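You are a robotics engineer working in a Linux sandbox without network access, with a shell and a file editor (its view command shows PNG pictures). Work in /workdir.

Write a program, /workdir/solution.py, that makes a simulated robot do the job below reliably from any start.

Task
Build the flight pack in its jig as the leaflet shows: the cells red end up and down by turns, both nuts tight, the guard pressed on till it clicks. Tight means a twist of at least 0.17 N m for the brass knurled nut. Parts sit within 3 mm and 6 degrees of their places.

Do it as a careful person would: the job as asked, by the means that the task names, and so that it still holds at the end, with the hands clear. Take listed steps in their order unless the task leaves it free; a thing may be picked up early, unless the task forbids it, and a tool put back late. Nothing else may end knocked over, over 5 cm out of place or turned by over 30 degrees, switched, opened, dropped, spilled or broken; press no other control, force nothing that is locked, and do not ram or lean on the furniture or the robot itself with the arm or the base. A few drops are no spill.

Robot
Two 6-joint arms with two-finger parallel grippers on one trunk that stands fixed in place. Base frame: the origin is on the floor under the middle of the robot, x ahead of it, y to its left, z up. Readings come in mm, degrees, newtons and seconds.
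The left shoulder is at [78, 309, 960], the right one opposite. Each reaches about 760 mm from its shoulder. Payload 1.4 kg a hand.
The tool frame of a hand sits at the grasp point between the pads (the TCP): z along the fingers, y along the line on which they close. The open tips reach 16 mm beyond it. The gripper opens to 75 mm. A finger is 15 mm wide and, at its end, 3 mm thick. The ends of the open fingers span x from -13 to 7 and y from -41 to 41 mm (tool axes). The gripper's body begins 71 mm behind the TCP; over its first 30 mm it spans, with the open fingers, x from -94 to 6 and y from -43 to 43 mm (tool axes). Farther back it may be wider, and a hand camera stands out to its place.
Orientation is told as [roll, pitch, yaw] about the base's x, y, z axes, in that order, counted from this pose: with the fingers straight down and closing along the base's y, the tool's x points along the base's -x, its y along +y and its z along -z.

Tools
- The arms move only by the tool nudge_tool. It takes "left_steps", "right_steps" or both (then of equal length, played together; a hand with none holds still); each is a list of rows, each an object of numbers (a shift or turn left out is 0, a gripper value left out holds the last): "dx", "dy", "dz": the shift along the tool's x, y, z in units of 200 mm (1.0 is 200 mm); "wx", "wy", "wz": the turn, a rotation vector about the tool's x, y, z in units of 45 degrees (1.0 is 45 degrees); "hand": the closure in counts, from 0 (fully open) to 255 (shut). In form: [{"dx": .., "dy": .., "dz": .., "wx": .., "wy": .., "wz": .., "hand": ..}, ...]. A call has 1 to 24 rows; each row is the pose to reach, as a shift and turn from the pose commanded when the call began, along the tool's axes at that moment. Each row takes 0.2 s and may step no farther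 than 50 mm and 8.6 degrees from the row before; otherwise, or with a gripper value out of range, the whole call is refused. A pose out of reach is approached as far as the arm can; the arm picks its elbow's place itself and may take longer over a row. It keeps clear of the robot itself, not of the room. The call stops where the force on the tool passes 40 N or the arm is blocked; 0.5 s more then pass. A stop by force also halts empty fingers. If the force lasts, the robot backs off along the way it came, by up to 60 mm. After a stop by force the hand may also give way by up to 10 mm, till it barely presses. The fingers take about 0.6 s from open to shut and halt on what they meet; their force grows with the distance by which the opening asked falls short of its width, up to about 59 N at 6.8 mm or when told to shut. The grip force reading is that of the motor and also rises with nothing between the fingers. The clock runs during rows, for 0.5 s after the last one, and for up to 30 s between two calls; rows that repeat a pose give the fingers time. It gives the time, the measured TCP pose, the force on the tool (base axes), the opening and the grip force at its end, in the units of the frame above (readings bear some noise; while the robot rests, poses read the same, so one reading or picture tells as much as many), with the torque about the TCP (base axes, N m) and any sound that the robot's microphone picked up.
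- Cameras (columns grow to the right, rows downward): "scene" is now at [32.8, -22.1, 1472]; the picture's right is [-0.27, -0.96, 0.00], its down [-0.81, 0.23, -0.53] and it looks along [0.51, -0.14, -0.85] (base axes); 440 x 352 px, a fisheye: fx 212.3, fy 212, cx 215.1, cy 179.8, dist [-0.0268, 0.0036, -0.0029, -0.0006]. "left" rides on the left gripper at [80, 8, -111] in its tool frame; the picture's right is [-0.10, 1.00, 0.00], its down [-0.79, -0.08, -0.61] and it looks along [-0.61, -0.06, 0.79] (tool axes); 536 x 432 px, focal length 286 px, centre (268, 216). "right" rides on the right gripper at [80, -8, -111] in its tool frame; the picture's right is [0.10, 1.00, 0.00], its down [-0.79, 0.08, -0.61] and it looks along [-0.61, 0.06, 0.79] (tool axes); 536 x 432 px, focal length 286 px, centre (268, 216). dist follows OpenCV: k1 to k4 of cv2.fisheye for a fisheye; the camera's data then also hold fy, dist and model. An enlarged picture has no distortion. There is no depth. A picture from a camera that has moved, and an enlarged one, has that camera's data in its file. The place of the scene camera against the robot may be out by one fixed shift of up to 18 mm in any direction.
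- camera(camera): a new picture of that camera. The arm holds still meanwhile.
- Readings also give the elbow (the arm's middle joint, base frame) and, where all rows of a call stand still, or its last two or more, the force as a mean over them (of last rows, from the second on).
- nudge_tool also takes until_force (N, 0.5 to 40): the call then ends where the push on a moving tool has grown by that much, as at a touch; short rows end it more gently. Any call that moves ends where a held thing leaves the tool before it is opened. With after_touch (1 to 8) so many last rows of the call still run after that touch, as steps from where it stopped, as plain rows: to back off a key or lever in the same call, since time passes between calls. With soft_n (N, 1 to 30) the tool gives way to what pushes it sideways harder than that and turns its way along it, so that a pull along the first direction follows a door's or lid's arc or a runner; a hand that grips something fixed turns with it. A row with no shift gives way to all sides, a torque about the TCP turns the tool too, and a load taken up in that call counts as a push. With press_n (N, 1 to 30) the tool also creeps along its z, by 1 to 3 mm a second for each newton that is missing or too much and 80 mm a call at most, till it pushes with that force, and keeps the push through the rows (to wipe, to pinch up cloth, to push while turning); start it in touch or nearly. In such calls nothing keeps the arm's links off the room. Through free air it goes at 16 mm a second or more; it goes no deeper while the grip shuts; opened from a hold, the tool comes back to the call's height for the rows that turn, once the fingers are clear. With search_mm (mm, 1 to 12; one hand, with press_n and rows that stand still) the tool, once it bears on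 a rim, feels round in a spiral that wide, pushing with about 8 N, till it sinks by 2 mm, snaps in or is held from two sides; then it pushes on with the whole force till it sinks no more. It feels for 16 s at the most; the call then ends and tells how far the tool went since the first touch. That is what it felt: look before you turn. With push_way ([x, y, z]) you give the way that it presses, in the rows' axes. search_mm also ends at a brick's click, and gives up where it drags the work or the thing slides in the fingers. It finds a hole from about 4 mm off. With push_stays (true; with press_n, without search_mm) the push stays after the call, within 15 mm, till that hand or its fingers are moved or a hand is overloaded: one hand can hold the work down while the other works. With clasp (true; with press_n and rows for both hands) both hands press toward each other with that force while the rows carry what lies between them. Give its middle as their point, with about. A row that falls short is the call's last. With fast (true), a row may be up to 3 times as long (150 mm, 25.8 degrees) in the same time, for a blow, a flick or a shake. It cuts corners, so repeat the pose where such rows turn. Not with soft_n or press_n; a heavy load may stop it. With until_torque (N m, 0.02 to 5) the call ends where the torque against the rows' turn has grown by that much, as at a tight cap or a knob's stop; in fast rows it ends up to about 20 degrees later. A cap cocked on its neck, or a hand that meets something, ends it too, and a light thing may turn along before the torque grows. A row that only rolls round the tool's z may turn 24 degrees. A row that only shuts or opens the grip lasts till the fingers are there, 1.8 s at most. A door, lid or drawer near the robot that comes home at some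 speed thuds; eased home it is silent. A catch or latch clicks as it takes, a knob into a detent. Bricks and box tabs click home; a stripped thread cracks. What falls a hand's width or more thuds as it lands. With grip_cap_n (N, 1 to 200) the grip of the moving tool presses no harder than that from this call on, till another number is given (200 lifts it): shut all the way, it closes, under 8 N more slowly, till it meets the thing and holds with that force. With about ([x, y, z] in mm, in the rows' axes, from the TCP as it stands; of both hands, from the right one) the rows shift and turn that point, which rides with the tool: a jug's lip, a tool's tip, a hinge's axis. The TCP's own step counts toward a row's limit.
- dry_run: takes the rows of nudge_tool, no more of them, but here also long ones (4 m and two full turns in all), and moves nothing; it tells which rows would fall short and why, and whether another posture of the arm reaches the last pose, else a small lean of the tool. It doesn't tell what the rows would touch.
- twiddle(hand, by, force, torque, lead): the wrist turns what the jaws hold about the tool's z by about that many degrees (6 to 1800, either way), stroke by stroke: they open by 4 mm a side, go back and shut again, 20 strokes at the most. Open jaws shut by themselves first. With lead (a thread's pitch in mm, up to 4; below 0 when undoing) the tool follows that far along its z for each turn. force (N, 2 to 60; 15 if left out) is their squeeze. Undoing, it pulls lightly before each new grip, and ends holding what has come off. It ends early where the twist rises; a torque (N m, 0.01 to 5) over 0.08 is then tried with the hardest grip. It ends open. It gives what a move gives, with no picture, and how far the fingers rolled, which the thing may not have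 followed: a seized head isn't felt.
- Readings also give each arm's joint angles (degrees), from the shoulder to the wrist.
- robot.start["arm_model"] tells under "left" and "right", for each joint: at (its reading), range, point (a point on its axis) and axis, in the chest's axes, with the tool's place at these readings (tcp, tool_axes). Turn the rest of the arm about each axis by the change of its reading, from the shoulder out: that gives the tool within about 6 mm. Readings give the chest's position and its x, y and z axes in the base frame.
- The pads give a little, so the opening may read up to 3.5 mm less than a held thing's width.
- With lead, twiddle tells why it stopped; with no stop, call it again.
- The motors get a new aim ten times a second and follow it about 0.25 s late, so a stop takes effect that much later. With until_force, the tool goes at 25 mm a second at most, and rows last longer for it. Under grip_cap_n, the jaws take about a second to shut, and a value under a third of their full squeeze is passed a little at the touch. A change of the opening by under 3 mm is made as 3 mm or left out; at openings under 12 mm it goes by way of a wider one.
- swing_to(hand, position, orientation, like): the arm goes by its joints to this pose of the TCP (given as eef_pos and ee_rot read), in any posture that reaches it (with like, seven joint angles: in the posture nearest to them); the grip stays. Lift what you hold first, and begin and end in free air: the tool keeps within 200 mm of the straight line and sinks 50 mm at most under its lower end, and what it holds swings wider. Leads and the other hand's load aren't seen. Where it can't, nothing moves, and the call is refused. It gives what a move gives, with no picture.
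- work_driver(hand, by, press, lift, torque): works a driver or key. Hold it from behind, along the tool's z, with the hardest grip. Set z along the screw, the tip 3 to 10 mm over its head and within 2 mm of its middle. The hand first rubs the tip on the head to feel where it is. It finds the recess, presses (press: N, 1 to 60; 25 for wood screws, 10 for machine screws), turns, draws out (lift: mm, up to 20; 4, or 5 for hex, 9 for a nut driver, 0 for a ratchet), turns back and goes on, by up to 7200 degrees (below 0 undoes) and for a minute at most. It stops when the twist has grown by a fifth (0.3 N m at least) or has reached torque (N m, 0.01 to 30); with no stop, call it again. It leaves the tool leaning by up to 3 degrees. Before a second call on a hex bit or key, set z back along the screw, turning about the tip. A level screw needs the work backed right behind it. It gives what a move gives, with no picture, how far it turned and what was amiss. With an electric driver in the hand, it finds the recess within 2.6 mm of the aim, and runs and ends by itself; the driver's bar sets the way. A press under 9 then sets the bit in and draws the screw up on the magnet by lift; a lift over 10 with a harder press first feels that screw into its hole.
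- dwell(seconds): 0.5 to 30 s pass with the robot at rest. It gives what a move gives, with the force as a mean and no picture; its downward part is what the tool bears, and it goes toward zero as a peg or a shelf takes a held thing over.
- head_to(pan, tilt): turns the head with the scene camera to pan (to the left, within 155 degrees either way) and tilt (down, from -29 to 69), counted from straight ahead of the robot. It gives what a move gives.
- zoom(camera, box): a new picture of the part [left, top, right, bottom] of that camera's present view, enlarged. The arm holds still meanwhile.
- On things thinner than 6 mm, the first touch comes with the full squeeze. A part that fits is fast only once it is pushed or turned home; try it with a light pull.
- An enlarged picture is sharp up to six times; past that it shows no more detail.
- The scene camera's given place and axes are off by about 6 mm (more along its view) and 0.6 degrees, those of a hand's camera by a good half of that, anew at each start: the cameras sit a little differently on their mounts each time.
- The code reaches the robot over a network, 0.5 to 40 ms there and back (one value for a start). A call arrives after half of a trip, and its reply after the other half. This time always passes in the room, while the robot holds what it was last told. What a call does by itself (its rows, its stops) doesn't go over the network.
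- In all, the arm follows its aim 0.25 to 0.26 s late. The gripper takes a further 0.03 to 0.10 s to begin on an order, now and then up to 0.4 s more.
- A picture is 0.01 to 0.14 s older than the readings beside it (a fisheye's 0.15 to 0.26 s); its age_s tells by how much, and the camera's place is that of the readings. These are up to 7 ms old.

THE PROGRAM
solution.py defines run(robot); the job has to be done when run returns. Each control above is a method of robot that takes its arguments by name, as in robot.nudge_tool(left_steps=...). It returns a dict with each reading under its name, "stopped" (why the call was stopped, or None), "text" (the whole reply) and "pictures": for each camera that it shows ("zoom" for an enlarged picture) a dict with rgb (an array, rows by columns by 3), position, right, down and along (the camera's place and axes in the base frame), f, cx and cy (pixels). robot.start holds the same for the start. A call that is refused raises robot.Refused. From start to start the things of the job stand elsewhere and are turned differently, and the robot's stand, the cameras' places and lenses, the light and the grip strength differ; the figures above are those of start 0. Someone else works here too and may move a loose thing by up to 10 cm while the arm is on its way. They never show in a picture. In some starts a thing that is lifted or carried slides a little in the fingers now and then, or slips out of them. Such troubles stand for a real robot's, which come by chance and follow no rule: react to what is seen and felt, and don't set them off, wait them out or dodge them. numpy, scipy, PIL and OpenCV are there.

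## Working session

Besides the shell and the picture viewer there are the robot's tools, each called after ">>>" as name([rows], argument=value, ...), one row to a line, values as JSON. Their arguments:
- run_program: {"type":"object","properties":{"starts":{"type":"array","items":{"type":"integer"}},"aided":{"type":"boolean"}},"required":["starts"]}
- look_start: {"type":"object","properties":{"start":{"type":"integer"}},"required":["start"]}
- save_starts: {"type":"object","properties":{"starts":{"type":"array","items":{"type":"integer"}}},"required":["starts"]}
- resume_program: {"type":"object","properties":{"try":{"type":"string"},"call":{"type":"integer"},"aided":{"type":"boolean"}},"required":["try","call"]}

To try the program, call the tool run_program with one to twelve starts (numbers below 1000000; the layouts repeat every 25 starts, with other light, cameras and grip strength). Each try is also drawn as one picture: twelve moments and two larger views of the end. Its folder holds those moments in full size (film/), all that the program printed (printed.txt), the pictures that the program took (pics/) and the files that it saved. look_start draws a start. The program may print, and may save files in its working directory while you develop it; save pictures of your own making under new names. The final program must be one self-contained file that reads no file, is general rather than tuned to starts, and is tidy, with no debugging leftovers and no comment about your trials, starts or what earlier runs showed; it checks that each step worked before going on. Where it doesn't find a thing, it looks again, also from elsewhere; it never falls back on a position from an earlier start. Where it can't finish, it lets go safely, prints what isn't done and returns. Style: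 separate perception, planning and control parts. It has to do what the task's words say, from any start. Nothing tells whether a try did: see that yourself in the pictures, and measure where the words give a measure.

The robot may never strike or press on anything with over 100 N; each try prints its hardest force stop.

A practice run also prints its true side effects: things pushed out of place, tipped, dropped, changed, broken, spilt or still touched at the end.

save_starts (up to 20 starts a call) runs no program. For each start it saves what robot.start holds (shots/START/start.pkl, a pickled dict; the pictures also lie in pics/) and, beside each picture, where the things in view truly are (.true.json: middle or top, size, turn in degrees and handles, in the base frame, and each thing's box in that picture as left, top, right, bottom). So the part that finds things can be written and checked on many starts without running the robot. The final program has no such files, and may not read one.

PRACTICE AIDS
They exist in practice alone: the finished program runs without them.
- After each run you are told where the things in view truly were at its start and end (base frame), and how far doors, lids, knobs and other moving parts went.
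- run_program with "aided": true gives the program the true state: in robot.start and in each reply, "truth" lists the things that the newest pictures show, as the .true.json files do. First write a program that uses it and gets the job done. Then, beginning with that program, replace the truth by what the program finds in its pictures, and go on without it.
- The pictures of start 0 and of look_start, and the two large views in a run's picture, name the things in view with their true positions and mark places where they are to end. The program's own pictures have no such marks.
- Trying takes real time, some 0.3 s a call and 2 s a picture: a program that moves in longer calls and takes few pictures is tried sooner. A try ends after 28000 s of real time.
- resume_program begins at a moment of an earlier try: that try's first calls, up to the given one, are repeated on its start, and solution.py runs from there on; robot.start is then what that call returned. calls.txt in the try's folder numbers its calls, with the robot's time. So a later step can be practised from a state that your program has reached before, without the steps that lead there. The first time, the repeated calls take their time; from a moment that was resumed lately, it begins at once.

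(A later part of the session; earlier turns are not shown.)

```bash
cd /workdir; sed -n 192,248p src/i_plan.py; cat src/m_job.py src/g_track.py
```

```text
def plan_transfer(arms, source, target, extra=0.0, limit=np.inf):
    """The cheapest way to move a part between two stops with one grasp, or None; extra costs go by arm and grasp."""
    own = GRASPS[source.name].costs + np.array([[0.25 * arm.parked] for arm in arms]) + extra
    bounds = own + source.least_costs(arms) + target.least_costs(arms)
    best = None
    for side, grasp in zip(*np.unravel_index(np.argsort(bounds, axis=None), bounds.shape)):
        if bounds[side, grasp] >= limit:
            break
        cost = own[side, grasp] + source.best_spin(arms[side], grasp)[0]
        if cost < limit:
            cost += target.best_spin(arms[side], grasp)[0]
        if cost < limit:
            best, limit = Transfer(arms[side], grasp, cost, source, target), cost
    return best


def clear_rise(scene, part):
    """How far a part has to be lifted to come free of what is round it."""
    others = Surroundings(scene, [part])
    return next((rise for rise in np.arange(LIFT, 90, 10)
                 if others.part(part.shape, shifted(part.world, UP * (rise - 8))) > 0.5), 90)


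def table_stops(scene, part, count, random):
    """Free places on the table where a part could be put down, with room for the fingers round it."""
    around, jig = Surroundings(scene, [part]), shifted(scene.jig.world, (18, 0, 0))
    rests, stops = [rest for rest in RESTS[part.name] if rest != OVER or part.name == 'cell'], []
    for _ in range(40 * count):
        x, y, yaw = random.uniform((scene.front, -520, 0), (620, 520, 2 * np.pi))
        place = flat_pose(x, y, TABLE_Z, yaw) @ resting(part.name, rests[len(stops) % len(rests)])
        corners = apply(place, part.shape.corners)
        off_jig = (np.abs(apply(inverse(jig), corners)[:, :2]) - (130, 78)).max(1).min() > 0
        if corners[:, 0].min() > scene.front + 20 and off_jig and around.part(part.shape, place) > 24:
            stops.append(Stop(part.name, place, LIFT, around))
            if len(stops) == count:
                break
    return stops


def plan_by_way_of(arms, source, stops, goal, extra=0.0, limit=np.inf):
    """The first transfer of the cheapest way to a goal with one to three stops on the table, or None."""
    own = GRASPS[source.name].costs + REGRASP_COST
    there = np.array([stop.least_costs(arms) for stop in stops], np.float32)
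    holding = goal.full_costs(arms)
    for _ in range(3):
        onward = (there + own + holding).min((1, 2))
        holding = np.minimum(holding, (there + onward[:, None, None]).min(0))
    onward = np.minimum(onward, 50)
    bounds = (there + source.full_costs(arms) + extra).min((1, 2)) + onward
    best = None
    for k in np.argsort(bounds)[:30]:
        if bounds[k] >= limit:
            break
        plan = plan_transfer(arms, source, stops[k], extra, limit - onward[k])
        check = plan and plan_transfer(arms, stops[k], goal)
        if plan:
            plan.cost += check.cost + REGRASP_COST if check else onward[k] + 1
class Job:
    """The steps of the leaflet, each repeated till it is seen to have worked."""

    TRIES = 16

    def __init__(self, robot):
        self.robot = robot
        self.scene = Scene(robot)
        self.hands = Hands(robot, self.scene)
        self.planner = Planner(self.scene, self.hands.arms)
        self.filled, self.placings, self.tight = {}, dict.fromkeys(SLOTS, 0), False

    def prepare(self):
        """Clears the head's view, finds the things, and finds out where the hands and their cameras truly are."""
        for arm in self.hands.arms:
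            arm.travel([np.r_[arm.q[0], arm.park_posture[1:]], arm.park_posture])
            arm.parked = True
        self.first_of([partial(self.scene.survey, pan, tilt) for pan, tilt in ((0, 58), (12, 50), (-12, 64))])
        for arm in self.hands.arms:
            self.first_of([partial(self.calibrate, arm, bearing * DEG) for bearing in (0, 15, -15)])

    def calibrate(self, arm, bearing):
        self.hands.look_out(arm, bearing)
        self.hands.tracker.place_camera(arm)
        self.hands.tracker.place_hand(arm)

    @staticmethod
    def first_of(ways):
        for way in ways[:-1]:
            with suppress(Trouble):
                return way()
        return ways[-1]()

    def regroup(self, slot):
        """Takes the hands out of the way and finds the loose parts anew."""
        for arm in self.hands.arms:
            self.hands.back_off(arm)
        wanted = None if slot in self.filled else slot
        self.scene.take_stock(self.scene.overview(), wanted)
        if wanted:
            self.hands.look_round(slot.name)

    def insist(self, slot, step):
        """Repeats a step on a slot till it gives a result, and regroups after each trouble."""
        for _ in range(self.TRIES):
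            try:
                if self.scene.stale:
                    self.regroup(slot)
                result = step(slot)
                if result is not None:
                    return result
            except (Trouble, self.robot.Refused) as trouble:
                print(f'{slot.name}: {trouble}')
                self.scene.stale |= not isinstance(trouble, Surprise)
        raise Trouble(f'the {slot.name} could not be finished')

    def seated_part(self, slot):
        """The loose part that fills a slot, if any; from then on it belongs to the pack."""
        base, height = self.scene.base_for(slot), np.clip(1.4 + 0.4 * self.placings[slot], 1.8, 3)
        for part in self.scene.loose(slot.name):
            for place in base.world @ slot.local @ spins(slot.name, 180):
                seat = Seat(part, base, place, slot)
                if slot is GUARD_SLOT:
                    home = seat.engaged and any(arm.clicks for arm in self.hands.arms)
                else:
                    home = seat.is_within(height, 8 if slot in NUT_SLOTS else 4)
                if home and slot in NUT_SLOTS and seat.height < -0.6 * THREAD_LENGTH:
                    part.local = seat.world @ pose(-UP * THREAD_LENGTH) @ resting('nut', OVER)
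                    raise Surprise('the nut has slid past the thread, so it is upside down')
                if home:
                    part.attach(base)
                    part.local = part.home = seat.local
                    self.filled[slot] = part
                    return part
        return None

    def transfer(self, plan):
        arm, hands = plan.arm, self.hands
        seat = plan.slot and Seat(plan.part, self.scene.base_for(plan.slot), plan.place, plan.slot)
        hands.grasp(plan)
        if not seat:
            hands.lift(arm, plan.source.rise)
            return hands.put_down(arm, plan.place, plan.leave_opening)
        if not seat.engaged:
            hands.lift(arm, plan.source.rise)
            hands.bring(arm, seat)
            hands.engage(arm, seat)
        if plan.slot is GUARD_SLOT:
            hands.press_till_click(arm, seat)
        elif not hands.slide_home(arm, seat):
            self.scene.stale = True
        hands.release(arm, plan.leave_opening)
        self.placings[plan.slot] += 1
        return hands.watch(arm, seat)

    def fill(self, slot):
        """One move toward filling a slot; gives the part once it is there."""
        if not self.seated_part(slot):
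            plan = self.planner.next_move(slot)
            try:
                self.hands.pull(plan) if isinstance(plan, Pull) else self.transfer(plan)
            except Trouble:
                self.planner.distrust(plan)
                raise
        return self.filled.get(slot) or self.seated_part(slot)

    def fit_nuts(self):
        """A nut that bears on the cover alone would tip it, so the first waits just above till the second is down."""
        first, second = NUT_SLOTS
        self.insist(first, self.fill)
        self.insist(first, lambda slot: self.hands.screw(self.filled[slot], gap=1.4))
        self.insist(second, self.fill)
        for count, slot in enumerate([second, first] * 3):
            turned = self.insist(slot, lambda slot: self.hands.screw(self.filled[slot]))
            if count >= 2 and turned < 70 * DEG:
                break
        self.tight = True

    def build(self):
        self.prepare()
        for slot in (SHELL_SLOT, *CELL_SLOTS, *PLATE_SLOTS):
            self.insist(slot, self.fill)
        self.fit_nuts()
        for arm in self.hands.arms:
            arm.clicks = 0
        self.insist(GUARD_SLOT, self.fill)

    def finish(self):
        """Takes the hands clear and prints what is not done."""
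        for arm in self.hands.arms if self.scene.leaflet else []:
            for _ in range(3):
                with suppress(Trouble, self.robot.Refused):
                    self.hands.back_off(arm)
        missing = [f'{slot.name} not fitted' for slot in SLOTS if slot not in self.filled]
        missing += [] if self.tight else ['nuts not tight']
        if self.filled:
            missing += [f'{part.name} out of place' for part in self.hands.tracker.misplaced()]
        print('Not done: ' + ', '.join(missing) if missing else 'The flight pack is built.')


def run(robot):
    job = Job(robot)
    try:
        job.build()
    except (Trouble, robot.Refused) as trouble:
        print(f'Stopped: {trouble}')
    job.finish()
class Tracker:
    """Follows a hand and the part that it works on in new pictures; the things nearby serve as marks."""

    SEEN = 0.3
    SEATED = spread((0.4, 0.4, 0.25), (0.6, 0.3, 0.3))
    RESTING = spread((0.6, 0.6, 0.05), (0.05, 0.05, 0.2))

    def __init__(self, scene):
        self.scene = scene

    def place_camera(self, arm):
        """Finds how the hand camera sits on its mount, from the open fingers."""
        wide = arm.wide_view()
        tips = apply(arm.tool.world, box_points((-20, 8), (-50, 50), (-15, 18)))
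        ends = [body for body in arm.fingers if body.shape.high[2] > -20]
        fit = Fit([wide, *arm.close_views(wide, tips)], ends, arm.bodies, {arm.camera: spread((2.5, 2.5, 5), 0.3)})
        return fit.refine(16, 10, 5, 3, 2)

    def place_hand(self, arm):
        """Finds a hand's pose from all the things that its camera shows."""
        things = self.scene.bodies
        fit = Fit([arm.wide_view()], things, things + arm.bodies, {arm.tool: arm.tool_spread()})
        fit.coarse(60).refine(16, 10, 6, 3, 2)
        shares, counts = np.array([fit.support(body) for body in things]).T
        if shares @ counts < self.SEEN * max(counts.sum(), 100):
            raise Trouble(f'the {arm.side} camera does not show what it should')
        arm.learn(fit.covariance(arm.tool))
        return fit

    def is_seen(self, fit, body, least_count=12, expected=0):
        """Whether a body's edges were found, unless few show; the head's view is left out, as the arm may hide it."""
        share, count = fit.support(body, [view for view in fit.views if view.camera is not self.scene.camera] or None)
        return share * count > self.SEEN * max(count, expected) or max(count, expected) < least_count

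    def observe(self, arm, part, focus, freedom, head=True):
        """Fits the hand, the part and the marks to new pictures of the focus points."""
        middle, before, bodies = focus.mean(0), part.local, self.scene.bodies + arm.bodies
        marks = [body for body in self.scene.bodies
                 if body is not part and np.linalg.norm(body.outline - middle, axis=1).min() < 170]
        free = {body: lying_spread(self.RESTING, body.world) if body.home is None else self.SEATED for body in marks}
        free.update({arm.tool: arm.tool_spread() * 1.5, part: freedom})
        views = [arm.wide_view()] + ([self.scene.view(focus)] if head else [])
        expected = 0.6 * Edges(views[0], [part], bodies).weight.sum()
        fit = Fit(views, [part, *marks], bodies, free).refine(12, 7, 3)
        views += arm.close_views(views[0], focus)
        if not self.is_seen(fit.refine(5, 3, 2), part, expected=expected):
            part.local = before
            Fit(views, [part], bodies, {part: freedom * 6}).coarse(25).refine(16, 10, 6)
            fit = Fit(views, [part, *marks], bodies, free).refine(7, 5, 3, 2)
            if not self.is_seen(fit, part, expected=expected):
                part.local = before
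                raise Trouble(f'the {part.name} is not where it should be')
        arm.learn(fit.covariance(arm.tool))
        self.scene.stale |= not all(self.is_seen(fit, body, 60) for body in marks if body.parent is None)
        return fit

    def in_rack(self, part):
        return part.name == 'cell' and part.lies_on(self.scene.rack)

    def locate(self, arm, part):
        """The first look from above at a loose part, which also tells how it lies and whether on something."""
        before, in_rack = part.outline, self.in_rack(part)
        if not in_rack and part.name in ('cell', 'cover', 'nut', 'guard'):
            wide = arm.wide_view()
            self.scene.review(part, [wide, *arm.close_views(wide, part.outline)], arm.bodies)
        self.observe(arm, part, part.outline, lying_spread(FLAT / 2, part.world) if in_rack else spread(3, 3))
        if not in_rack and not is_propped(part, 4):
            part.local = grounded(part)
        self.check_still(part, before, 16)

    def follow(self, arm, part):
        """A later look at a loose part."""
        before, flat = part.outline, self.in_rack(part) or not is_propped(part)
        freedom = lying_spread(FLAT / 5, part.world) if flat else spread(1, 1)
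        self.observe(arm, part, part.outline, freedom, head=not flat)
        self.check_still(part, before, 7)

    @staticmethod
    def check_still(part, outline, limit):
        if np.linalg.norm(part.outline - outline, axis=1).max() > limit:
            raise Trouble(f'the {part.name} has moved')

    def look_for(self, arm, name):
        """Searches a hand camera's view for the parts of a kind that are missing."""
        chart = Map(self.place_hand(arm).views)
        chart.explain(self.scene.bodies + arm.bodies)
        while self.scene.lacks(name) and self.scene.find(name, chart, hiding=arm.bodies):
            pass

    def misplaced(self):
        """The parts of the pack that the head does not see where they were put."""
        pack = [body for body in self.scene.bodies if body.home is not None]
        view = self.scene.view(np.vstack([body.outline for body in pack]))
        fit = Fit([view], pack, self.scene.bodies, {body: self.SEATED * 3 for body in pack}).refine(8, 5, 3, 2)
        return [body for body in pack if not self.is_seen(fit, body, 30)
                or (np.abs(twist_between(body.home, body.local)) > spread(3, 6)).any()]
```

```bash
cd /workdir; cat src/l_hands.py
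```

```text
class Seat(Frame):
    """One of the like-looking poses in which a part fills a slot, and how far the part is from it."""

    def __init__(self, part, base, place, slot):
        super().__init__(inverse(base.world) @ place, base)
        self.part, self.slot, self.entry = part, slot, slot.entry
        self.foot = UP * (0 if place[2, 2] > -0.5 else part.shape.high[2])
        lever, upright = part.shape.high[0], 1 / (2.5 * DEG)
        turning = lever / slot.play if SYMMETRY[part.name] else 0
        self.weights = np.array([1 / slot.play, 1 / slot.play, 0, upright, max(lever / 3, upright), turning])

    def miss(self, place):
        """Shift and turn of the part from its seat, along the base's axes."""
        goal, axes = self.world, self.parent.world[:3, :3]
        return np.r_[(apply(place, self.foot) - apply(goal, self.foot)) @ axes,
                     rotvec(place[:3, :3] @ goal[:3, :3].T) @ axes]

    @property
    def height(self):
        return self.miss(self.part.world)[2]

    def is_within(self, height, turn_deg):
        """Whether the part is over its seat and that low; the higher end of a long one counts too."""
        miss = self.miss(self.part.world)
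        level = miss[2] + max(0, abs(miss[4]) * self.part.shape.high[0] - 1.5)
        return np.hypot(*miss[:2]) < 2.5 and level < height and np.linalg.norm(miss[3:]) < turn_deg * DEG

    @property
    def engaged(self):
        return self.is_within(self.entry - 2.5, 12)

    @property
    def focus(self):
        corners = self.part.shape.corners * (1, 1, 0) + self.foot
        return np.vstack([apply(self.world, corners * (1.2, 1.5, 1)) + UP * (self.entry + z) for z in (-10, 25)])

    def tool_at(self, height):
        return shifted(self.world, UP * height) @ inverse(self.part.local)

    def landing(self, arm):
        """The weighted miss with which the part would come down if the shoulder alone turned, and its slopes."""
        miss, slopes = arm.slopes(lambda tool: self.miss(tool @ self.part.local))
        miss[2] -= self.entry
        arc = slopes[:, 1] / slopes[2, 1]
        return self.weights * (miss - arc * miss[2]), self.weights[:, None] * (slopes - np.outer(arc, slopes[2]))


class Hands:
    """The moves that the assembly steps are made of."""

    NUT_SQUEEZE, NUT_TWIST = 30.0, 0.27

    def __init__(self, robot, scene):
        self.scene, self.tracker = scene, Tracker(scene)
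        self.arms = [Arm(robot, side) for side in ('left', 'right')]
        self.random = np.random.default_rng(1)

    # Free flight

    def park(self, arm):
        if not arm.parked:
            arm.travel(Router(arm, self.scene).plan(arm.park_posture))
            arm.parked = True

    def fly(self, arm, tool, opening=None):
        for other in self.arms:
            if other is not arm:
                self.park(other)
        posture = arm.posture_for(tool)
        miss = displacement(arm.true_tool(posture), tool)
        if arm.kin.solve(arm.kin.forward(posture))[1] < 0 or np.abs(miss).max() > 3:
            raise Trouble(f'the {arm.side} arm cannot reach there')
        arm.travel(Router(arm, self.scene, opening).plan(posture), opening)

    def look_out(self, arm, bearing):
        """Holds a hand high over the table, turned that far from the jig."""
        way = self.scene.jig.centre - arm.kin.base
        axes = rot(UP * (np.arctan2(way[1], way[0]) + bearing))
        spot = arm.kin.base * (1, 1, 0) + axes @ (390, 0, TABLE_Z + 190)
        self.fly(arm, pose(spot, axes @ rot((0, -10 * DEG, 0)) @ FINGERS_DOWN), FULL_OPENING)

    def look_round(self, name):
        for arm, bearing in box_points(self.arms, np.array([0, -30, 30]) * DEG):
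            if self.scene.lacks(name):
                with suppress(Trouble):
                    self.look_out(arm, bearing)
                    self.tracker.look_for(arm, name)

    def steer(self, arm, tool, tolerance=1.5):
        """Brings the tool to a true pose nearby, as well as the readings can tell."""
        arm.anchor()
        if np.linalg.norm(arm.tool.world[:3, 3] - tool[:3, 3]) > 4:
            arm.follow(arm.line(tool))
        weights = 1 / spread(tolerance, tolerance * 1.2)
        for _ in range(4):
            miss, slopes = arm.slopes(lambda at: weights * displacement(tool, at))
            if np.linalg.norm(miss) < 1:
                break
            arm.trim(arm.best_trim(miss, slopes))

    # Taking and leaving

    def approach(self, arm, part, hold, rise, opening):
        """Comes down to a tool pose in the frame of a loose part, looking on the way."""
        self.fly(arm, shifted(part.world @ hold, UP * rise), opening)
        self.tracker.locate(arm, part)
        for height in (12, 0, 0):
            goal = shifted(part.world @ hold, UP * height)
            if np.linalg.norm(arm.tool.world[:3, 3] - goal[:3, 3]) > 1.8:
                self.steer(arm, goal)
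                self.tracker.follow(arm, part)

    def grasp(self, plan):
        arm, part = plan.arm, plan.part
        self.approach(arm, part, plan.hold, plan.source.rise, plan.take_opening)
        arm.grip(0)
        if not -3.8 < arm.opening - plan.width < 2.5:
            raise Trouble(f'the {part.name} was missed')
        self.scene.stale |= is_propped(part) and not self.tracker.in_rack(part) and not part.lies_on(self.scene.jig)
        part.attach(arm.tool)
        arm.held = part

    def lift(self, arm, rise):
        arm.rise(rise)
        self.tracker.observe(arm, arm.held, arm.held.outline, spread(2.5, 3), head=False)

    def release(self, arm, opening):
        arm.relax()
        arm.held.attach(None)
        arm.held = None
        arm.grip(opening)
        arm.rise(LIFT)

    def put_down(self, arm, place, opening):
        part = arm.held
        seat = Seat(part, Frame(np.eye(4)), place, ON_TABLE)
        self.fly(arm, seat.tool_at(LIFT))
        for height in (14, 6):
            with suppress(Trouble):
                self.tracker.observe(arm, part, part.outline, spread(1.5, 2))
            self.steer(arm, seat.tool_at(height), 2)
        self.swing(arm, seat, -4)
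        self.release(arm, opening)
        part.local = grounded(part)
        self.tracker.locate(arm, part)

    def pull(self, plan):
        arm, part = plan.arm, plan.part
        self.approach(arm, part, inverse(part.world) @ plan.tools()[0], LIFT, 0)
        self.scene.stale = True
        arm.follow([arm.posture_for(tool) for tool in plan.tools()[1:]], rest=False)
        part.local = plan.places()[-1]
        arm.rise(LIFT)

    def back_off(self, arm):
        """Puts down what a hand still holds, or else opens it and draws it up; then parks it."""
        if arm.parked:
            return
        arm.wait(1)
        part = arm.held
        if part is not None and arm.opening > 8:
            arm.rise(clear_rise(self.scene, part))
            with suppress(Trouble):
                self.tracker.observe(arm, part, part.outline, spread(3, 6))
            self.put_down(arm, *plan_put_down(arm, self.scene, self.random))
        else:
            if part is not None:
                part.attach(None)
                part.local, arm.held = grounded(part), None
            if arm.shut and arm.opening > 3:
                arm.relax()
                arm.grip(arm.opening + 12)
            if arm.tool.world[2, 3] < TABLE_Z + 130:
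                arm.rise(LIFT)
        self.park(arm)

    # Fitting parts

    def watch(self, arm, seat):
        self.tracker.observe(arm, seat.part, seat.focus, spread(1, 1))

    def bring(self, arm, seat):
        """Carries the part to its seat and holds it just over it."""
        rise = seat.slot.rise
        self.fly(arm, seat.tool_at(rise))
        self.tracker.observe(arm, seat.part, np.vstack([seat.focus, seat.part.outline]), spread(1.5, 2))
        if Surroundings(self.scene, [seat.part]).gripper(seat.tool_at(0), arm.opening) < -2.2:
            raise Trouble(f'the {seat.part.name} sits badly in the fingers')
        if rise > seat.entry + 25:
            self.steer(arm, seat.tool_at(rise - 4), 2)
            if not any(self.lower(arm, seat, seat.entry + 16) or seat.height < rise - 20 for _ in range(2)):
                raise Trouble(f'the {seat.part.name} is caught above its seat')
        arm.follow(arm.line(seat.tool_at(seat.entry + 7), 4))

    def align(self, arm, seat, hover=6.5, tries=10):
        """Looks and trims the joints till the part would land in its seat."""
        for count in range(tries):
            self.watch(arm, seat)
            miss, slopes = seat.landing(arm)
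            height, rise = arm.slopes(lambda tool: seat.miss(tool @ seat.part.local)[2:3] - seat.entry - hover)
            if np.linalg.norm(miss) < 0.55 * (1 + count / tries):
                return
            arm.trim(arm.best_trim(np.r_[miss, height / 7], np.vstack([slopes, rise / 7])))

    def swing(self, arm, seat, height):
        """Lowers the part with the shoulder alone, so that friction keeps the other joints as they are."""
        miss, rise = arm.slopes(lambda tool: seat.miss(tool @ seat.part.local)[2:3] - height)
        change = -arm.SHOULDER * miss[0] / rise[0, 1]
        count = int(abs(miss[0]) / 2.5) + 1
        arm.send([arm.q + arm.lead(np.sign(change)) + change * min(1, k / count) for k in range(count + 3)])

    def lower(self, arm, seat, height, stage=14.0):
        """Takes the part straight down in short stages; tells whether it got there."""
        while seat.height > height + 4:
            start = seat.height
            aim = start - (start - height) / np.ceil((start - height) / stage)
            arm.follow(arm.line(seat.tool_at(aim), 5), rest=False)
            if seat.height > (start + aim) / 2 + 1:
                return False
        return True

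    def rock(self, arm):
        """Circles with the wrist while the arm keeps pressing."""
        base = arm.kin.exact(arm.command)
        angles = np.arange(1, 13) * np.pi / 3
        circle = np.c_[np.zeros((12, 3)), np.cos(angles), np.sin(angles), np.sin(angles / 2)] * 1.8 * DEG
        arm.send([*(base + circle), base])

    def engage(self, arm, seat):
        """Sets the part into the mouth of its seat."""
        for _ in range(6):
            self.align(arm, seat)
            self.swing(arm, seat, seat.entry - 6)
            self.watch(arm, seat)
            if not seat.engaged:
                self.rock(arm)
                self.watch(arm, seat)
            if seat.engaged:
                return
            arm.follow(arm.line(seat.tool_at(seat.entry + 8)))
        raise Trouble(f'the {seat.part.name} does not enter its seat')

    def slide_home(self, arm, seat):
        """Slides an engaged part down to its seat, rocking it where it catches; tells whether it got there."""
        for count in range(5):
            if self.lower(arm, seat, 0):
                arm.follow(arm.line(seat.tool_at(-3 - count), 3), rest=False)
                self.watch(arm, seat)
                if seat.height < 1.0 + 0.2 * count:
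                    return True
            self.rock(arm)
        return False

    def press_till_click(self, arm, seat):
        """Pushes ever harder; the robot may take the push for a block and end it."""
        for force in (12, 19, 25, None):
            if not arm.clicks:
                try:
                    arm.push(seat.part.centre, force) if force else arm.press(28)
                except Slip:
                    raise
                except Trouble:
                    arm.wait(0.5)

    # Nuts

    def watch_nut(self, stroke):
        nut = stroke.nut
        focus = np.vstack([nut.outline + shift for shift in box_points((-4, 4), (-8, 8), (-6, 18))])
        self.tracker.observe(stroke.arm, nut, focus, spread((0.1, 0.1, 0.5), 0.1))
        nut.home = shifted(nut.home, UP * (nut.local[2, 3] - nut.home[2, 3]))

    def grip_nut(self, stroke):
        for count in range(3):
            self.steer(stroke.arm, stroke.tool(0, count), 3)
            stroke.arm.grip(0, self.NUT_SQUEEZE)
            if abs(stroke.arm.opening - 21) < 2.2:
                return
            stroke.arm.grip(stroke.OPENING)
            stroke.arm.rise(8)
            self.watch_nut(stroke)
        raise Trouble('the nut is not between the fingers')

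    def wind(self, stroke, watch):
        """Gives a nut one stroke and comes back open; tells how far the hand turned and what stopped it."""
        arm, nut, stop = stroke.arm, stroke.nut, None
        self.grip_nut(stroke)
        try:
            arm.follow([arm.posture_for(stroke.tool(angle, -1.5)) for angle in stroke.angles(stroke.span)[1:]],
                       rest=False, until_torque=self.NUT_TWIST)
        except (Slip, Stall) as trouble:
            stop = trouble
        turned = max(stroke.turned(), 0)
        nut.local = nut.home = shifted(nut.home, -UP * THREAD_PITCH * turned / (2 * np.pi))
        if watch:
            self.watch_nut(stroke)
        arm.grip(stroke.OPENING)
        arm.travel(stroke.way_back(turned))
        return turned, stop

    def screw(self, nut, gap=-np.inf):
        """Turns a nut down till it is that near the cover, or else till it is tight; tells how far it turned.

        It is tight when the twist has ended two strokes running, the second of them at once.
        """
        stroke = plan_stroke(self.arms, nut, Surroundings(self.scene, [nut]))
        self.fly(stroke.arm, stroke.tool(0, 22), stroke.OPENING)
        self.watch_nut(stroke)
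        self.steer(stroke.arm, stroke.tool(0), 2.2)
        self.watch_nut(stroke)
        total, stops = 0.0, []
        for count in range(int(11 * 2 * np.pi / stroke.span)):
            tight = len(stops) >= 4 or len(stops) >= 2 and isinstance(stops[-1], Stall)
            if tight or nut.home[2, 3] < COVER_TOP + gap:
                break
            turned, stop = self.wind(stroke, watch=count % 3 == 1)
            total += turned
            stops = [] if stop is None else [*stops, stop] if turned < 35 * DEG else [stop]
        else:
            raise Trouble('the nut does not go down its thread')
        stroke.arm.rise(22)
        self.watch_nut(stroke)
        if nut.home[2, 3] > COVER_TOP + max(gap, 0) + 1.5:
            raise Trouble('the nut has stopped above the cover')
        return total
```

```bash
cd /workdir; cat src/k_arm.py
```

```text
# ======================================================================================
# Control
# ======================================================================================

class Slip(Trouble):
    """The fingers lost their hold."""


class Stall(Trouble):
    """The twist against a turn has grown to the limit that was set."""


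def closure(opening):
    return int(np.clip(round(255 * (1 - opening / FULL_OPENING)), 0, 255))


class ArmErrors:
    """Learns from the pictures how the tool's true pose differs from the one that the motors tell.

    It is a Gaussian process over postures: a misplaced base, joint offsets that vary smoothly, and a local rest.
    """

    BASE = spread((12, 12, 4), (0.3, 0.3, 0.7)) ** 2
    JOINT_OFFSET = (np.array([0.6, 0.8, 0.8, 1.8, 1.8, 1.8]) * DEG) ** 2
    JOINT_CHANGE = (np.array([0.15, 0.3, 0.3, 0.5, 0.5, 0.5]) * DEG) ** 2
    LOCAL = spread(0.7, 0.25) ** 2
    PIVOT = np.array([500.0, 0.0, TABLE_Z])

    def __init__(self, kin):
        self.kin, self.samples = kin, []
        self.base_shift = np.zeros(3)

    def features(self, q):
        lever = skew(self.kin.forward(q)[:3, 3] - self.PIVOT)
        return np.block([[np.eye(3), -lever], [np.zeros((3, 3)), np.eye(3)]]), self.kin.jacobian(q)

    def kernel(self, a, b):
        (qa, na, base_a, joints_a), (qb, nb, base_b, joints_b) = a, b
        apart = ((qa[:, None] - qb) ** 2).sum(-1)
        joints = self.JOINT_OFFSET + self.JOINT_CHANGE * np.exp(-apart / (2 * 0.7 ** 2))[..., None]
        local = np.exp(-np.sqrt(apart) / 0.3 - np.abs(na[:, None] - nb) / 6)
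        out = (np.einsum('aik,k,bjk->aibj', base_a, self.BASE, base_b, optimize=True)
               + np.einsum('aik,abk,bjk->aibj', joints_a, joints, joints_b, optimize=True)
               + np.einsum('ab,ij->aibj', local, np.diag(self.LOCAL)))
        return out.reshape(6 * len(qa), -1)

    def add(self, q, error, covariance):
        number = self.samples[-1][1] + 1 if self.samples else 0
        self.samples.append((q, number, *self.features(q), error, covariance))
        if len(self.samples) > 45:
            postures = np.array([sample[0] for sample in self.samples])
            nearest = [np.linalg.norm(postures[k + 1:] - postures[k], axis=1).min() for k in range(len(postures) - 6)]
            del self.samples[int(np.argmin(nearest))]
        *self.inputs, errors, noises = map(np.array, zip(*self.samples))
        self.precision = np.linalg.inv(self.kernel(self.inputs, self.inputs) + block_diag(*noises))
        self.weights = self.precision @ errors.ravel()
        self.base_shift = (self.BASE * (self.inputs[2].reshape(-1, 6).T @ self.weights))[:3]

    def predict(self, q):
        """The expected error at a posture, and its covariance."""
        number = self.samples[-1][1] + 0.3 if self.samples else 0
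        here = [np.array([item]) for item in (q, number, *self.features(q))]
        own = self.kernel(here, here)
        if not self.samples:
            return np.zeros(6), own
        link = self.kernel(here, self.inputs)
        return link @ self.weights, own - link @ self.precision @ link.T


class Arm:
    """One arm with its gripper and camera. It moves by joint angles and allows for the joints' friction."""

    FRICTION = np.array([0.38, 1.4, 0.55, 0.52, 0.55, 0.6]) * DEG
    SCATTER = np.array([0.08, 0.25, 0.15, 0.1, 0.1, 0.2]) * DEG
    STIFFNESS = np.array([80, 80, 80, 10, 10, 10]) * 1000.0
    SHOULDER = np.eye(6)[1]

    def __init__(self, robot, side):
        self.robot, self.side = robot, side
        self.kin = Kinematics(robot.start, side)
        self.errors = ArmErrors(self.kin)
        self.tool = Frame(np.eye(4))
        self.jaws = {sign: Frame(np.eye(4), self.tool) for sign in (-1, 1)}
        self.fingers = [Body('finger', hull, np.eye(4), self.jaws[sign])
                        for sign in (-1, 1) for hull in FINGER_HULLS[sign]]
        self.bodies = self.fingers + [Body('palm', hull, np.eye(4), self.tool) for hull in PALM_HULLS]
        self.held, self.parked, self.shut, self.adrift, self.clicks = None, False, False, False, 0
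        self.lags = np.array([-self.FRICTION, self.FRICTION])
        self.take_readings(robot.start)
        self.command = self.read
        self.camera = Frame(inverse(self.read) @ camera_pose(robot.start['pictures'][side]), self.tool)
        sign = 1 if side == 'left' else -1
        self.park_posture = self.kin.exact(pose((170, 458 * sign, 985), rot(UP * sign * 52 * DEG) @ FINGERS_DOWN))

    def reading(self, name):
        return self.reply[f'{self.side}_{name}']

    def take_readings(self, reply):
        self.reply = reply
        axes = Rotation.from_euler('xyz', self.reading('ee_rot'), degrees=True).as_matrix() @ FINGERS_DOWN
        angles = np.array(self.reading('joint angles'))[MOVING_JOINTS] * DEG
        self.q = self.kin.fused(angles, pose(self.reading('eef_pos'), axes))
        self.read = self.kin.forward(self.q)
        self.opening = self.reading('width')
        self.clicks += bool(re.search('heard.*(snap|click)', reply['text']))
        self.tool.local = displaced(self.read, self.error_at(self.q))
        for sign, jaw in self.jaws.items():
            jaw.local = pose((0, sign * self.opening / 2, 0))

    def error_at(self, q):
        return self.errors.predict(q)[0]

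    def true_tool(self, q):
        return displaced(self.kin.forward(q), self.error_at(q))

    def posture_for(self, tool):
        """The joint readings at which the tool truly has that pose."""
        q = self.q if np.abs(self.kin.solve(tool)[0] - self.q).max() < 0.2 else self.kin.solve(tool)[0]
        for _ in range(3):
            q = self.kin.exact(displaced(tool, -self.error_at(q)))
        return q

    def nudge(self, rows, **options):
        self.parked = False
        self.shut = rows[-1]['hand'] == closure(0) if 'hand' in rows[-1] else self.shut
        self.take_readings(self.robot.nudge_tool(**{f'{self.side}_steps': rows}, **options))
        stop = self.reply['stopped'] or ('the arm fell short' if 'out of reach' in self.reply['text'] else None)
        if stop:
            self.command, self.adrift = self.read, True
            raise Slip(stop) if 'left the tool' in stop else Stall(stop) if 'torque' in stop else Trouble(stop)

    def send(self, postures, opening=None, **options):
        """Commands these joint angles, one row each."""
        aims = [self.kin.forward(q) for q in postures]
        poses = []
        for before, after in zip([self.command] + aims, aims):
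            twist = twist_between(before, after)
            count = int(max(np.linalg.norm(twist[:3]) / 48, np.linalg.norm(twist[3:]) / (8.2 * DEG))) + 1
            poses += [blend(before, after, (k + 1) / count) for k in range(count)]
        for first in range(0, len(poses), 24):
            rows = []
            for aim in poses[first:first + 24]:
                values = twist_between(self.command, aim) / np.repeat([200, 45 * DEG], 3)
                rows.append(dict(zip(('dx', 'dy', 'dz', 'wx', 'wy', 'wz'), map(float, values))))
                if opening is not None:
                    rows[-1]['hand'] = closure(opening)
            self.nudge(rows, **options)
            self.command = aim

    def anchor(self):
        """Makes the present pose the commanded one where a stop has left that unsure."""
        if self.adrift:
            self.command, self.adrift = self.read, False
            angles = Rotation.from_matrix(self.read[:3, :3] @ FINGERS_DOWN).as_euler('xyz', degrees=True)
            with suppress(self.robot.Refused):
                self.take_readings(self.robot.swing_to(hand=self.side, position=self.read[:3, 3].tolist(),
                                                       orientation=angles.tolist(), like=self.reading('joint angles')))

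    def wait(self, seconds):
        self.take_readings(self.robot.dwell(seconds=seconds))

    def lead(self, way):
        """How far commands must lie from the readings for joints that move down (-1), rest (0) or move up (1)."""
        return self.lags.mean(0) + way * (self.lags[1] - self.lags[0]) / 2

    def finish(self, commands, goal, way, opening=None):
        """Sends commands that end at a goal and then rest there, and learns what each joint trails.

        The robot ignores very small steps, so the last rows waver within the friction of the shoulder.
        """
        before, aim, rest = self.q, goal + self.lead(way), goal + self.lead(0)
        waver = self.SHOULDER * 0.5 * DEG
        ramp = [aim - way * waver * 2, aim - way * waver] if way[1] else [aim + waver, aim - waver]
        self.send([*commands, *ramp, aim, *[aim] * int(2 * abs(way[1])), rest + waver, rest], opening)
        gain = np.where(np.abs(self.q - before) < 0.07 * DEG, 0.8, 0.5)
        change = np.clip((goal - self.q) * gain, -0.3 * self.FRICTION, 0.3 * self.FRICTION)
        self.lags += change * [way < 0, way > 0]
        self.lags = np.clip(self.lags, np.outer([-1.9, 0.3], self.FRICTION), np.outer([-0.3, 1.9], self.FRICTION))

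    def follow(self, postures, opening=None, rest=True, **options):
        """Goes along the postures, leading each joint by what it trails in its direction of travel."""
        commands, way = [], np.zeros(6)
        path = np.array([self.q, *postures])
        for k, q in enumerate(postures):
            ahead = path[min(k + 2, len(postures))] - path[k]
            way = np.where(np.abs(ahead) > 0.1 * DEG, np.sign(ahead), way)
            commands.append(q + self.lead(way))
        if rest:
            self.finish(commands, postures[-1], way, opening)
        else:
            self.send(commands + commands[-1:], opening, **options)

    def relax(self):
        self.send([self.q + self.lead(0) + self.SHOULDER * waver * DEG for waver in (0.5, 0)])

    def trim(self, change):
        """Turns some joints by a little and leaves the others at rest."""
        self.finish([], self.q + change, np.sign(change))

    def push(self, point, force, rows=5):
        """Commands the joints so far past their places that they push a point straight down with that force."""
        lever = point - self.tool.world[:3, 3]
        wrench = np.r_[-UP, np.cross(lever, -UP)] * force
        goal = self.q + (self.kin.jacobian(self.q).T @ wrench) / self.STIFFNESS
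        start = self.kin.exact(self.command)
        self.send([start + (goal - start) * min(1, (k + 1) / rows) for k in range(rows + 2)])

    def best_trim(self, miss, slopes):
        """The change of few joints that is likely to leave the least of a miss; each one that moves adds scatter."""
        options = []
        for moving in map(np.array, box_points(*[(False, True)] * 6)[1:]):
            j = slopes[:, moving]
            step = -np.linalg.solve(j.T @ j + np.eye(moving.sum()) / (3 * DEG) ** 2, j.T @ miss)
            change = np.zeros(6)
            change[moving] = step
            left = ((miss + j @ step) ** 2).sum() + ((j * self.SCATTER[moving]) ** 2).sum()
            options.append((left + (step ** 2).sum() / (3 * DEG) ** 2, change))
        return min(options, key=lambda option: option[0])[1]

    def slopes(self, measure):
        """A measure of the tool's true pose, and how it changes with each joint."""
        tool = self.tool.world
        value = measure(tool)
        moves = self.kin.jacobian(self.q).T * 1e-4
        return value, np.array([(measure(displaced(tool, move)) - value) / 1e-4 for move in moves]).T

    def travel(self, route, opening=None):
        """Goes through the postures of a route with a soft start and end."""
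        self.anchor()
        corners = np.array([self.q, *route])
        marks = row_marks(corners)
        count = int(marks[-1]) + 4
        speed = np.minimum(1, np.minimum(np.arange(1, count + 1), np.arange(count, 0, -1)) / 4)
        along = np.cumsum(speed) / speed.sum() * marks[-1]
        self.follow(list(np.array([np.interp(along, marks, column) for column in corners.T]).T), opening)
        if np.abs(self.q - route[-1]).max() > 4 * DEG:
            self.adrift = True
            raise Trouble(f'the {self.side} arm did not get where it was sent')

    def line(self, tool, step=6.0):
        """Postures along the straight way to a true tool pose."""
        goal = self.kin.forward(self.posture_for(tool))
        twist = twist_between(self.read, goal)
        count = int(max(np.linalg.norm(twist[:3]) / step, np.linalg.norm(twist[3:]) / (step * 0.5 * DEG))) + 1
        return [self.kin.exact(blend(self.read, goal, (k + 1) / count)) for k in range(count)]

    def rise(self, height):
        self.follow(self.line(shifted(self.tool.world, UP * height)))

    def grip(self, opening, force=200):
        self.nudge([{'hand': closure(opening)}], grip_cap_n=force)

    def press(self, force):
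        """Lets the robot creep straight down till it pushes with that force."""
        self.nudge([{'dz': 0.0}] * 15, press_n=force, push_way=[float(v) for v in -self.tool.world[2, :3]])
        self.command, self.adrift = self.read, True

    def wide_view(self):
        return View(self.robot.camera(camera=self.side)['pictures'][self.side], self.camera)

    def close_views(self, wide, points):
        """An enlarged picture of these points, or none where it would add little to the wide one."""
        box = zoom_box(wide.project(points), wide.size, wide.size[0] / 4)
        if box[2] - box[0] > 0.7 * wide.size[0]:
            return []
        return [View(self.robot.zoom(camera=self.side, box=box)['pictures']['zoom'], self.camera)]

    def tool_spread(self):
        """How well the tool's pose is known, along its own axes."""
        axes = block_diag(*[self.read[:3, :3]] * 2)
        return np.sqrt(np.diag(axes.T @ self.errors.predict(self.q)[1] @ axes))

    def learn(self, covariance):
        """Takes the tool frame's present pose as measured."""
        axes = block_diag(*[self.tool.local[:3, :3]] * 2)
        noise = axes @ covariance @ axes.T + np.diag(spread(0.15, 0.06) ** 2)
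        self.errors.add(self.q, displacement(self.read, self.tool.local), noise)
```

```bash
cd /workdir; cat src/g_scene.py
```

```text
FLAT = spread((6, 6, 0.01), (0.01, 0.01, 6))
PROPPED = spread((6, 6, 0.5), (3, 4, 6))
GUIDED = spread((0.5, 0.5, 3), 3)


class Trouble(Exception):
    """A step did not work out as planned."""


class Surprise(Trouble):
    """A closer look has changed what was known, so the step needs a new plan."""


def fisheye_pixels(picture, directions):
    """Where directions in a fisheye camera's axes show in its picture."""
    across = np.hypot(directions[:, 0], directions[:, 1])
    angle = np.arctan2(across, directions[:, 2])
    radius = angle * (1 + sum(k * angle ** (2 * i + 2) for i, k in enumerate(picture['dist'])))
    flat = directions[:, :2] * (radius / np.maximum(across, 1e-9))[:, None]
    return flat * (picture['f'], picture['fy']) + (picture['cx'], picture['cy'])


def zoom_box(pixels, size, least):
    """A box of the picture's proportions round some pixels, at least that wide and inside the picture."""
    size = np.asarray(size, float)
    low, high = np.clip(pixels.min(0), 0, size), np.clip(pixels.max(0), 0, size)
    half = size / 2 * min(1, max(((high - low) / size).max(), least / size[0]))
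    middle = np.clip((low + high) / 2, half, size - half)
    return [int(v) for v in np.r_[middle - half, middle + half]]


def support_plane(under, half):
    """Slopes and height of the lowest plane over some points and over the table, for a foot of these half sizes."""
    if not len(under):
        return np.zeros(3)
    under = np.vstack([under, box_points((-half[0], half[0]), (-half[1], half[1]), [0])])
    steepest = 0.4 if half[0] > 30 else 0.1
    return linprog([0, 0, 1], -np.c_[under[:, :2], np.ones(len(under))], -under[:, 2],
                   bounds=[(-steepest, steepest), (-0.1, 0.1), (0, None)]).x


def perches(body, eye, others):
    """The poses along a line of sight in which a body rests on other things; the last is that on the bare table."""
    axes, size = levelled(body.world[:3, :3]), body.shape.high - body.shape.low
    along = axes[:, np.argmax(size * (np.abs(axes[2]) < 0.5))]
    turn = rot(UP * np.arctan2(along[1], along[0]))
    half = np.abs(turn.T @ axes) @ size / 2
    points = np.vstack([np.zeros((0, 3))] + [other.skin for other in others])
    ray = (body.centre - eye) / (body.centre - eye)[2]

    def placed(height, slopes=(0, 0)):
        tipped = turn @ rot(np.arctan([slopes[1], -slopes[0], 0])) @ turn.T @ axes
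        return pose(eye + ray * (TABLE_Z + height + half[2] - eye[2]) - tipped @ body.shape.centre, tipped)

    found = []
    for height in np.arange(99, 2, -3.0) if others else []:
        under = (points - apply(placed(height), body.shape.centre) * (1, 1, 0) - UP * TABLE_Z) @ turn
        *slopes, level = support_plane(under[(np.abs(under[:, :2]) < half[:2] - 1).all(1)], half)
        if abs(level - height) < 1.8:
            found.append(placed(level, slopes))
    return found + [placed(0)]


def variants(body):
    """Poses that could be taken for a body's own from afar."""
    if body.name in ('nut', 'guard'):
        turns = [rot(UP * yaw) @ resting(body.name, rest)[:3, :3]
                 for rest in RESTS[body.name] for yaw in distinct_yaws(body.name, rest, 30)]
    else:
        flip = rot((np.pi, 0, 0) if body.name == 'cell' else (0, 0, np.pi))
        turns = [body.world[:3, :3], body.world[:3, :3] @ flip]
    return [pose(body.centre - axes @ body.shape.centre, axes) for axes in turns]


def looks_alike(body, place):
    """Whether a pose is turned much like a body's own, as far as its shape can tell."""
    turn = inverse(body.world) @ place
    period = 2 * np.pi / (SYMMETRY[body.name] or 360)
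    return tilt_of(turn) < 25 * DEG and abs(wrap(yaw_of(turn), period)) < 25 * DEG


def grounded(body):
    """The pose of a body that has sunk straight down and lies flat on the table."""
    return perches(body, body.centre + UP * 500, [])[-1]


def is_propped(body, height=1.0):
    return body.centre[2] > apply(grounded(body), body.shape.centre)[2] + height


class Scene:
    """What is known of the things on the table, and the head camera that looks at them."""

    LIKELY, SURE = 0.25, 0.5

    def __init__(self, robot):
        self.robot = robot
        self.bodies, self.walls, self.leaflet, self.front = [], [], None, None
        self.lens = self.head = self.camera = self.jig = self.rack = None
        self.stale = False

    def named(self, name):
        return [body for body in self.bodies if body.name == name]

    def loose(self, name=None):
        return [body for body in self.bodies
                if body.parent is None and body.name in STOCK and name in (None, body.name)]

    def lacks(self, name):
        return len(self.named(name)) < STOCK[name]

    def base_for(self, slot):
        """The frame that a slot is given in; the shell's place in the jig stands in for the shell till it is there."""
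        if slot is SHELL_SLOT:
            return self.jig
        seated = [shell for shell in self.named('shell') if shell.parent is self.jig]
        return seated[0] if seated else Frame(SHELL_SLOT.local, self.jig)

    def aim_head(self, pan, tilt):
        self.robot.head_to(pan=pan, tilt=tilt)
        self.robot.dwell(seconds=1)
        self.lens = self.robot.camera(camera='scene')['pictures']['scene']
        given = camera_pose(self.lens)
        self.head = Frame(pose(given[:3, 3]))
        self.camera = Frame(pose(axes=given[:3, :3]), self.head)

    def view(self, points, least=74):
        """An enlarged picture from the head that holds these points."""
        pixels = fisheye_pixels(self.lens, apply(inverse(self.camera.world), points))
        box = zoom_box(pixels, self.lens['rgb'].shape[1::-1], least)
        return View(self.robot.zoom(camera='scene', box=box)['pictures']['zoom'], self.camera)

    def close_view(self, body):
        return self.view(np.vstack([body.outline + shift for shift in box_points((-15, 15), (-15, 15), [0])]))

    def overview(self):
        """A map from enlarged pictures of the whole table."""
        return Map([self.view(np.array(box_points((340, 740), (y - 170, y + 170), [TABLE_Z])))
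                    for y in (-330, 0, 330)])

    def settle(self, body, views, freedom, hiding=()):
        """Fits one body to the views and tells how well it is borne out, from 0 to 1."""
        bodies, parent = [*(b for b in self.bodies if b is not body), *hiding, body], body.parent
        stand = Frame(pose(body.centre, rot(UP * yaw_of(body.world))))
        body.attach(stand)
        fit = Fit(views, [body], bodies, {stand: freedom}).coarse(14).refine(8, 5, 3, 2)
        body.attach(parent)
        share, count = fit.support(body)
        return share * min(1, count / 20) * agreement(body, views, bodies)

    def best_of(self, name, places, views, hiding=(), guided=False):
        """The body of that kind that the views bear out best near one of the places, and how well."""
        best, free = (0.0, None), name in STOCK and not guided
        for place in places:
            body = Body(name, SHAPES[name], place)
            seeing = [view for view in views if view.inside(view.project(body.centre), 0)] or views
            for body.local in perches(body, seeing[0].camera.world[:3, 3], self.bodies) if free else [place]:
                propped = free and (is_propped(body) or name == 'board')
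                quality = self.settle(body, views, GUIDED if guided else PROPPED if propped else FLAT, hiding)
                quality *= 0.88 if propped else 1
                quality *= 1 if body.world[2, 2] > 0.7 or name == 'cell' else 0.92
                if quality > best[0]:
                    best = (quality, Body(name, body.shape, body.local))
        return best

    def review(self, part, views, hiding):
        """Turns a part another way round if close views bear that out much better."""
        self.bodies.remove(part)
        own = self.best_of(part.name, [part.world], views, hiding)[0]
        places = [place for place in variants(part) if not looks_alike(part, place)]
        quality, rival = self.best_of(part.name, places, views, hiding)
        self.bodies.append(part)
        if quality > max(1.35 * own, 0.15) and not looks_alike(part, rival.local):
            part.local = rival.local
            raise Surprise(f'the {part.name} lies another way round than it seemed')

    def rough_finds(self, name, chart, hiding=()):
        """Bodies of that kind that a map suggests, with how well they are borne out."""
        found = []
        for rest in RESTS.get(name, [UPRIGHT])[:2 if name in ('nut', 'guard') else 3]:
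            yaws = distinct_yaws(name, rest, 5 if SHAPES[name].high[0] > 30 else 12)
            candidates = chart.candidates(SHAPES[name], resting(name, rest), yaws, 3)
            found += [self.best_of(name, [place], chart.views, hiding)
                      for score, place in candidates if score > 0.7 * candidates[0][0]]
        return sorted((find for find in found if find[0] > 0.08), key=lambda find: -find[0])

    def find(self, name, chart, hints=(), hiding=()):
        """Adds the best supported new part of that kind, if any; the head looks closely at each likely place."""
        best = (self.LIKELY, None)
        for place in hints:
            views = [self.close_view(Body(name, SHAPES[name], place))]
            best = max(best, self.best_of(name, [place], views, guided=True), key=lambda find: find[0])
        tried = []
        for _, body in self.rough_finds(name, chart, hiding) if best[0] < self.SURE else []:
            if len(tried) < 3 and all(np.linalg.norm(body.centre - centre) > 8 for centre in tried):
                tried.append(body.centre)
                views = chart.views if hiding else [self.close_view(body)]
                best = max(best, self.best_of(name, variants(body), views, hiding), key=lambda find: find[0])
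                if best[0] > self.SURE:
                    break
        if best[1] is not None:
            self.bodies.append(best[1])
            chart.explain([best[1]])
        return best[1]

    def fill_rack(self, views):
        """A cell for each hole of the rack that shows one, the right way up."""
        cells = [Body('cell', SHAPES['cell'], self.rack.world @ pose((x, y, 4))) for x, y in RACK_HOLES]
        self.bodies += cells
        scores = {}
        for cell in cells:
            options = [cell.local @ resting('cell', rest) for rest in (UPRIGHT, OVER)]
            both = []
            for cell.local in options:
                both.append(agreement(cell, views, self.bodies))
            cell.local, scores[cell] = options[int(np.argmax(both))], max(both)
            if scores[cell] < 0.3:
                self.bodies.remove(cell)
        while len(self.named('cell')) > STOCK['cell']:
            self.bodies.remove(min(self.loose('cell'), key=scores.get))

    def take_stock(self, chart, slot=None):
        """Finds all loose parts anew, also in the slot at hand; one that the head cannot see keeps its place."""
        before = self.loose()
        self.bodies = [body for body in self.bodies if body not in before]
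        self.fill_rack(chart.views)
        chart.explain(self.bodies)
        for name in STOCK:
            hints = []
            if slot is not None and slot.name == name:
                place = self.base_for(slot).world @ slot.local
                hints = [shifted(place, UP * height) for height in (0, slot.entry / 2, slot.entry)]
            while self.lacks(name) and self.find(name, chart, hints):
                hints = []
        for body in before:
            if self.lacks(body.name) and self.is_hidden(body) and (slot is None or slot.name != body.name):
                self.bodies.append(body)
        for board in self.loose('board'):
            others = [body for body in self.bodies if body is not board]
            places = perches(board, self.camera.world[:3, 3], others)
            if board.local[2, 3] < TABLE_Z + 30:
                board.local = next(place for place in places if place[2, 3] < TABLE_Z + 30)
        self.stale = False

    def is_hidden(self, body):
        eye = self.camera.world[:3, 3]
        rays = body.skin - eye
        return np.mean(cast(self.bodies, eye, unit(rays))[0] < np.linalg.norm(rays, axis=1) - 5) > 0.5

    def survey(self, pan, tilt):
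        """Finds the fixtures, the parts and the edges of the room, and corrects the head camera's height and tilt."""
        self.aim_head(pan, tilt)
        self.bodies, chart = [], self.overview()
        for name in ('jig', 'rack', 'stand'):
            found = [body for quality, body in self.rough_finds(name, chart)[:1] if quality > self.LIKELY]
            self.bodies += found
            chart.explain(found)
        if not (self.named('jig') and self.named('rack')):
            raise Trouble('the jig or the rack was not found')
        self.jig, self.rack = self.bodies[:2]
        self.take_stock(chart)
        self.adjust(chart.views)
        self.find_room(chart)

    def adjust(self, views):
        free = {self.head: spread((0.01, 0.01, 12), (0.6, 0.6, 0.01))}
        for body in self.bodies:
            if body.name == 'cell' and body.lies_on(self.rack):
                body.attach(self.rack)
            else:
                free[body] = lying_spread((PROPPED if is_propped(body) else FLAT) * (3, 3, 1, 1, 1, 1), body.world)
        Fit(views, self.bodies, self.bodies, free).refine(5, 3, 2, 2)
        for cell in self.named('cell'):
            cell.attach(None)

    def find_room(self, chart):
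        """The walls of the corner and the leaflet show as dark lines where they meet the table."""
        jig = self.jig.world[:3, 3]
        self.walls = [chart.dark_line(jig, way * DEG, np.arange(280, 500, 2.5), 260, [0], [way * 6.5])
                      for way in (-45, 45)]
        foot = chart.dark_line(jig, 0, np.arange(90, 240, 2.0), 430, np.arange(-6, 6.1) * DEG, np.arange(-40, 41, 10))
        self.leaflet = Body('leaflet', SHAPES['leaflet'], foot @ flat_pose(0, 0, 0, -90 * DEG))
        self.front = chart.front_edge(jig)
```

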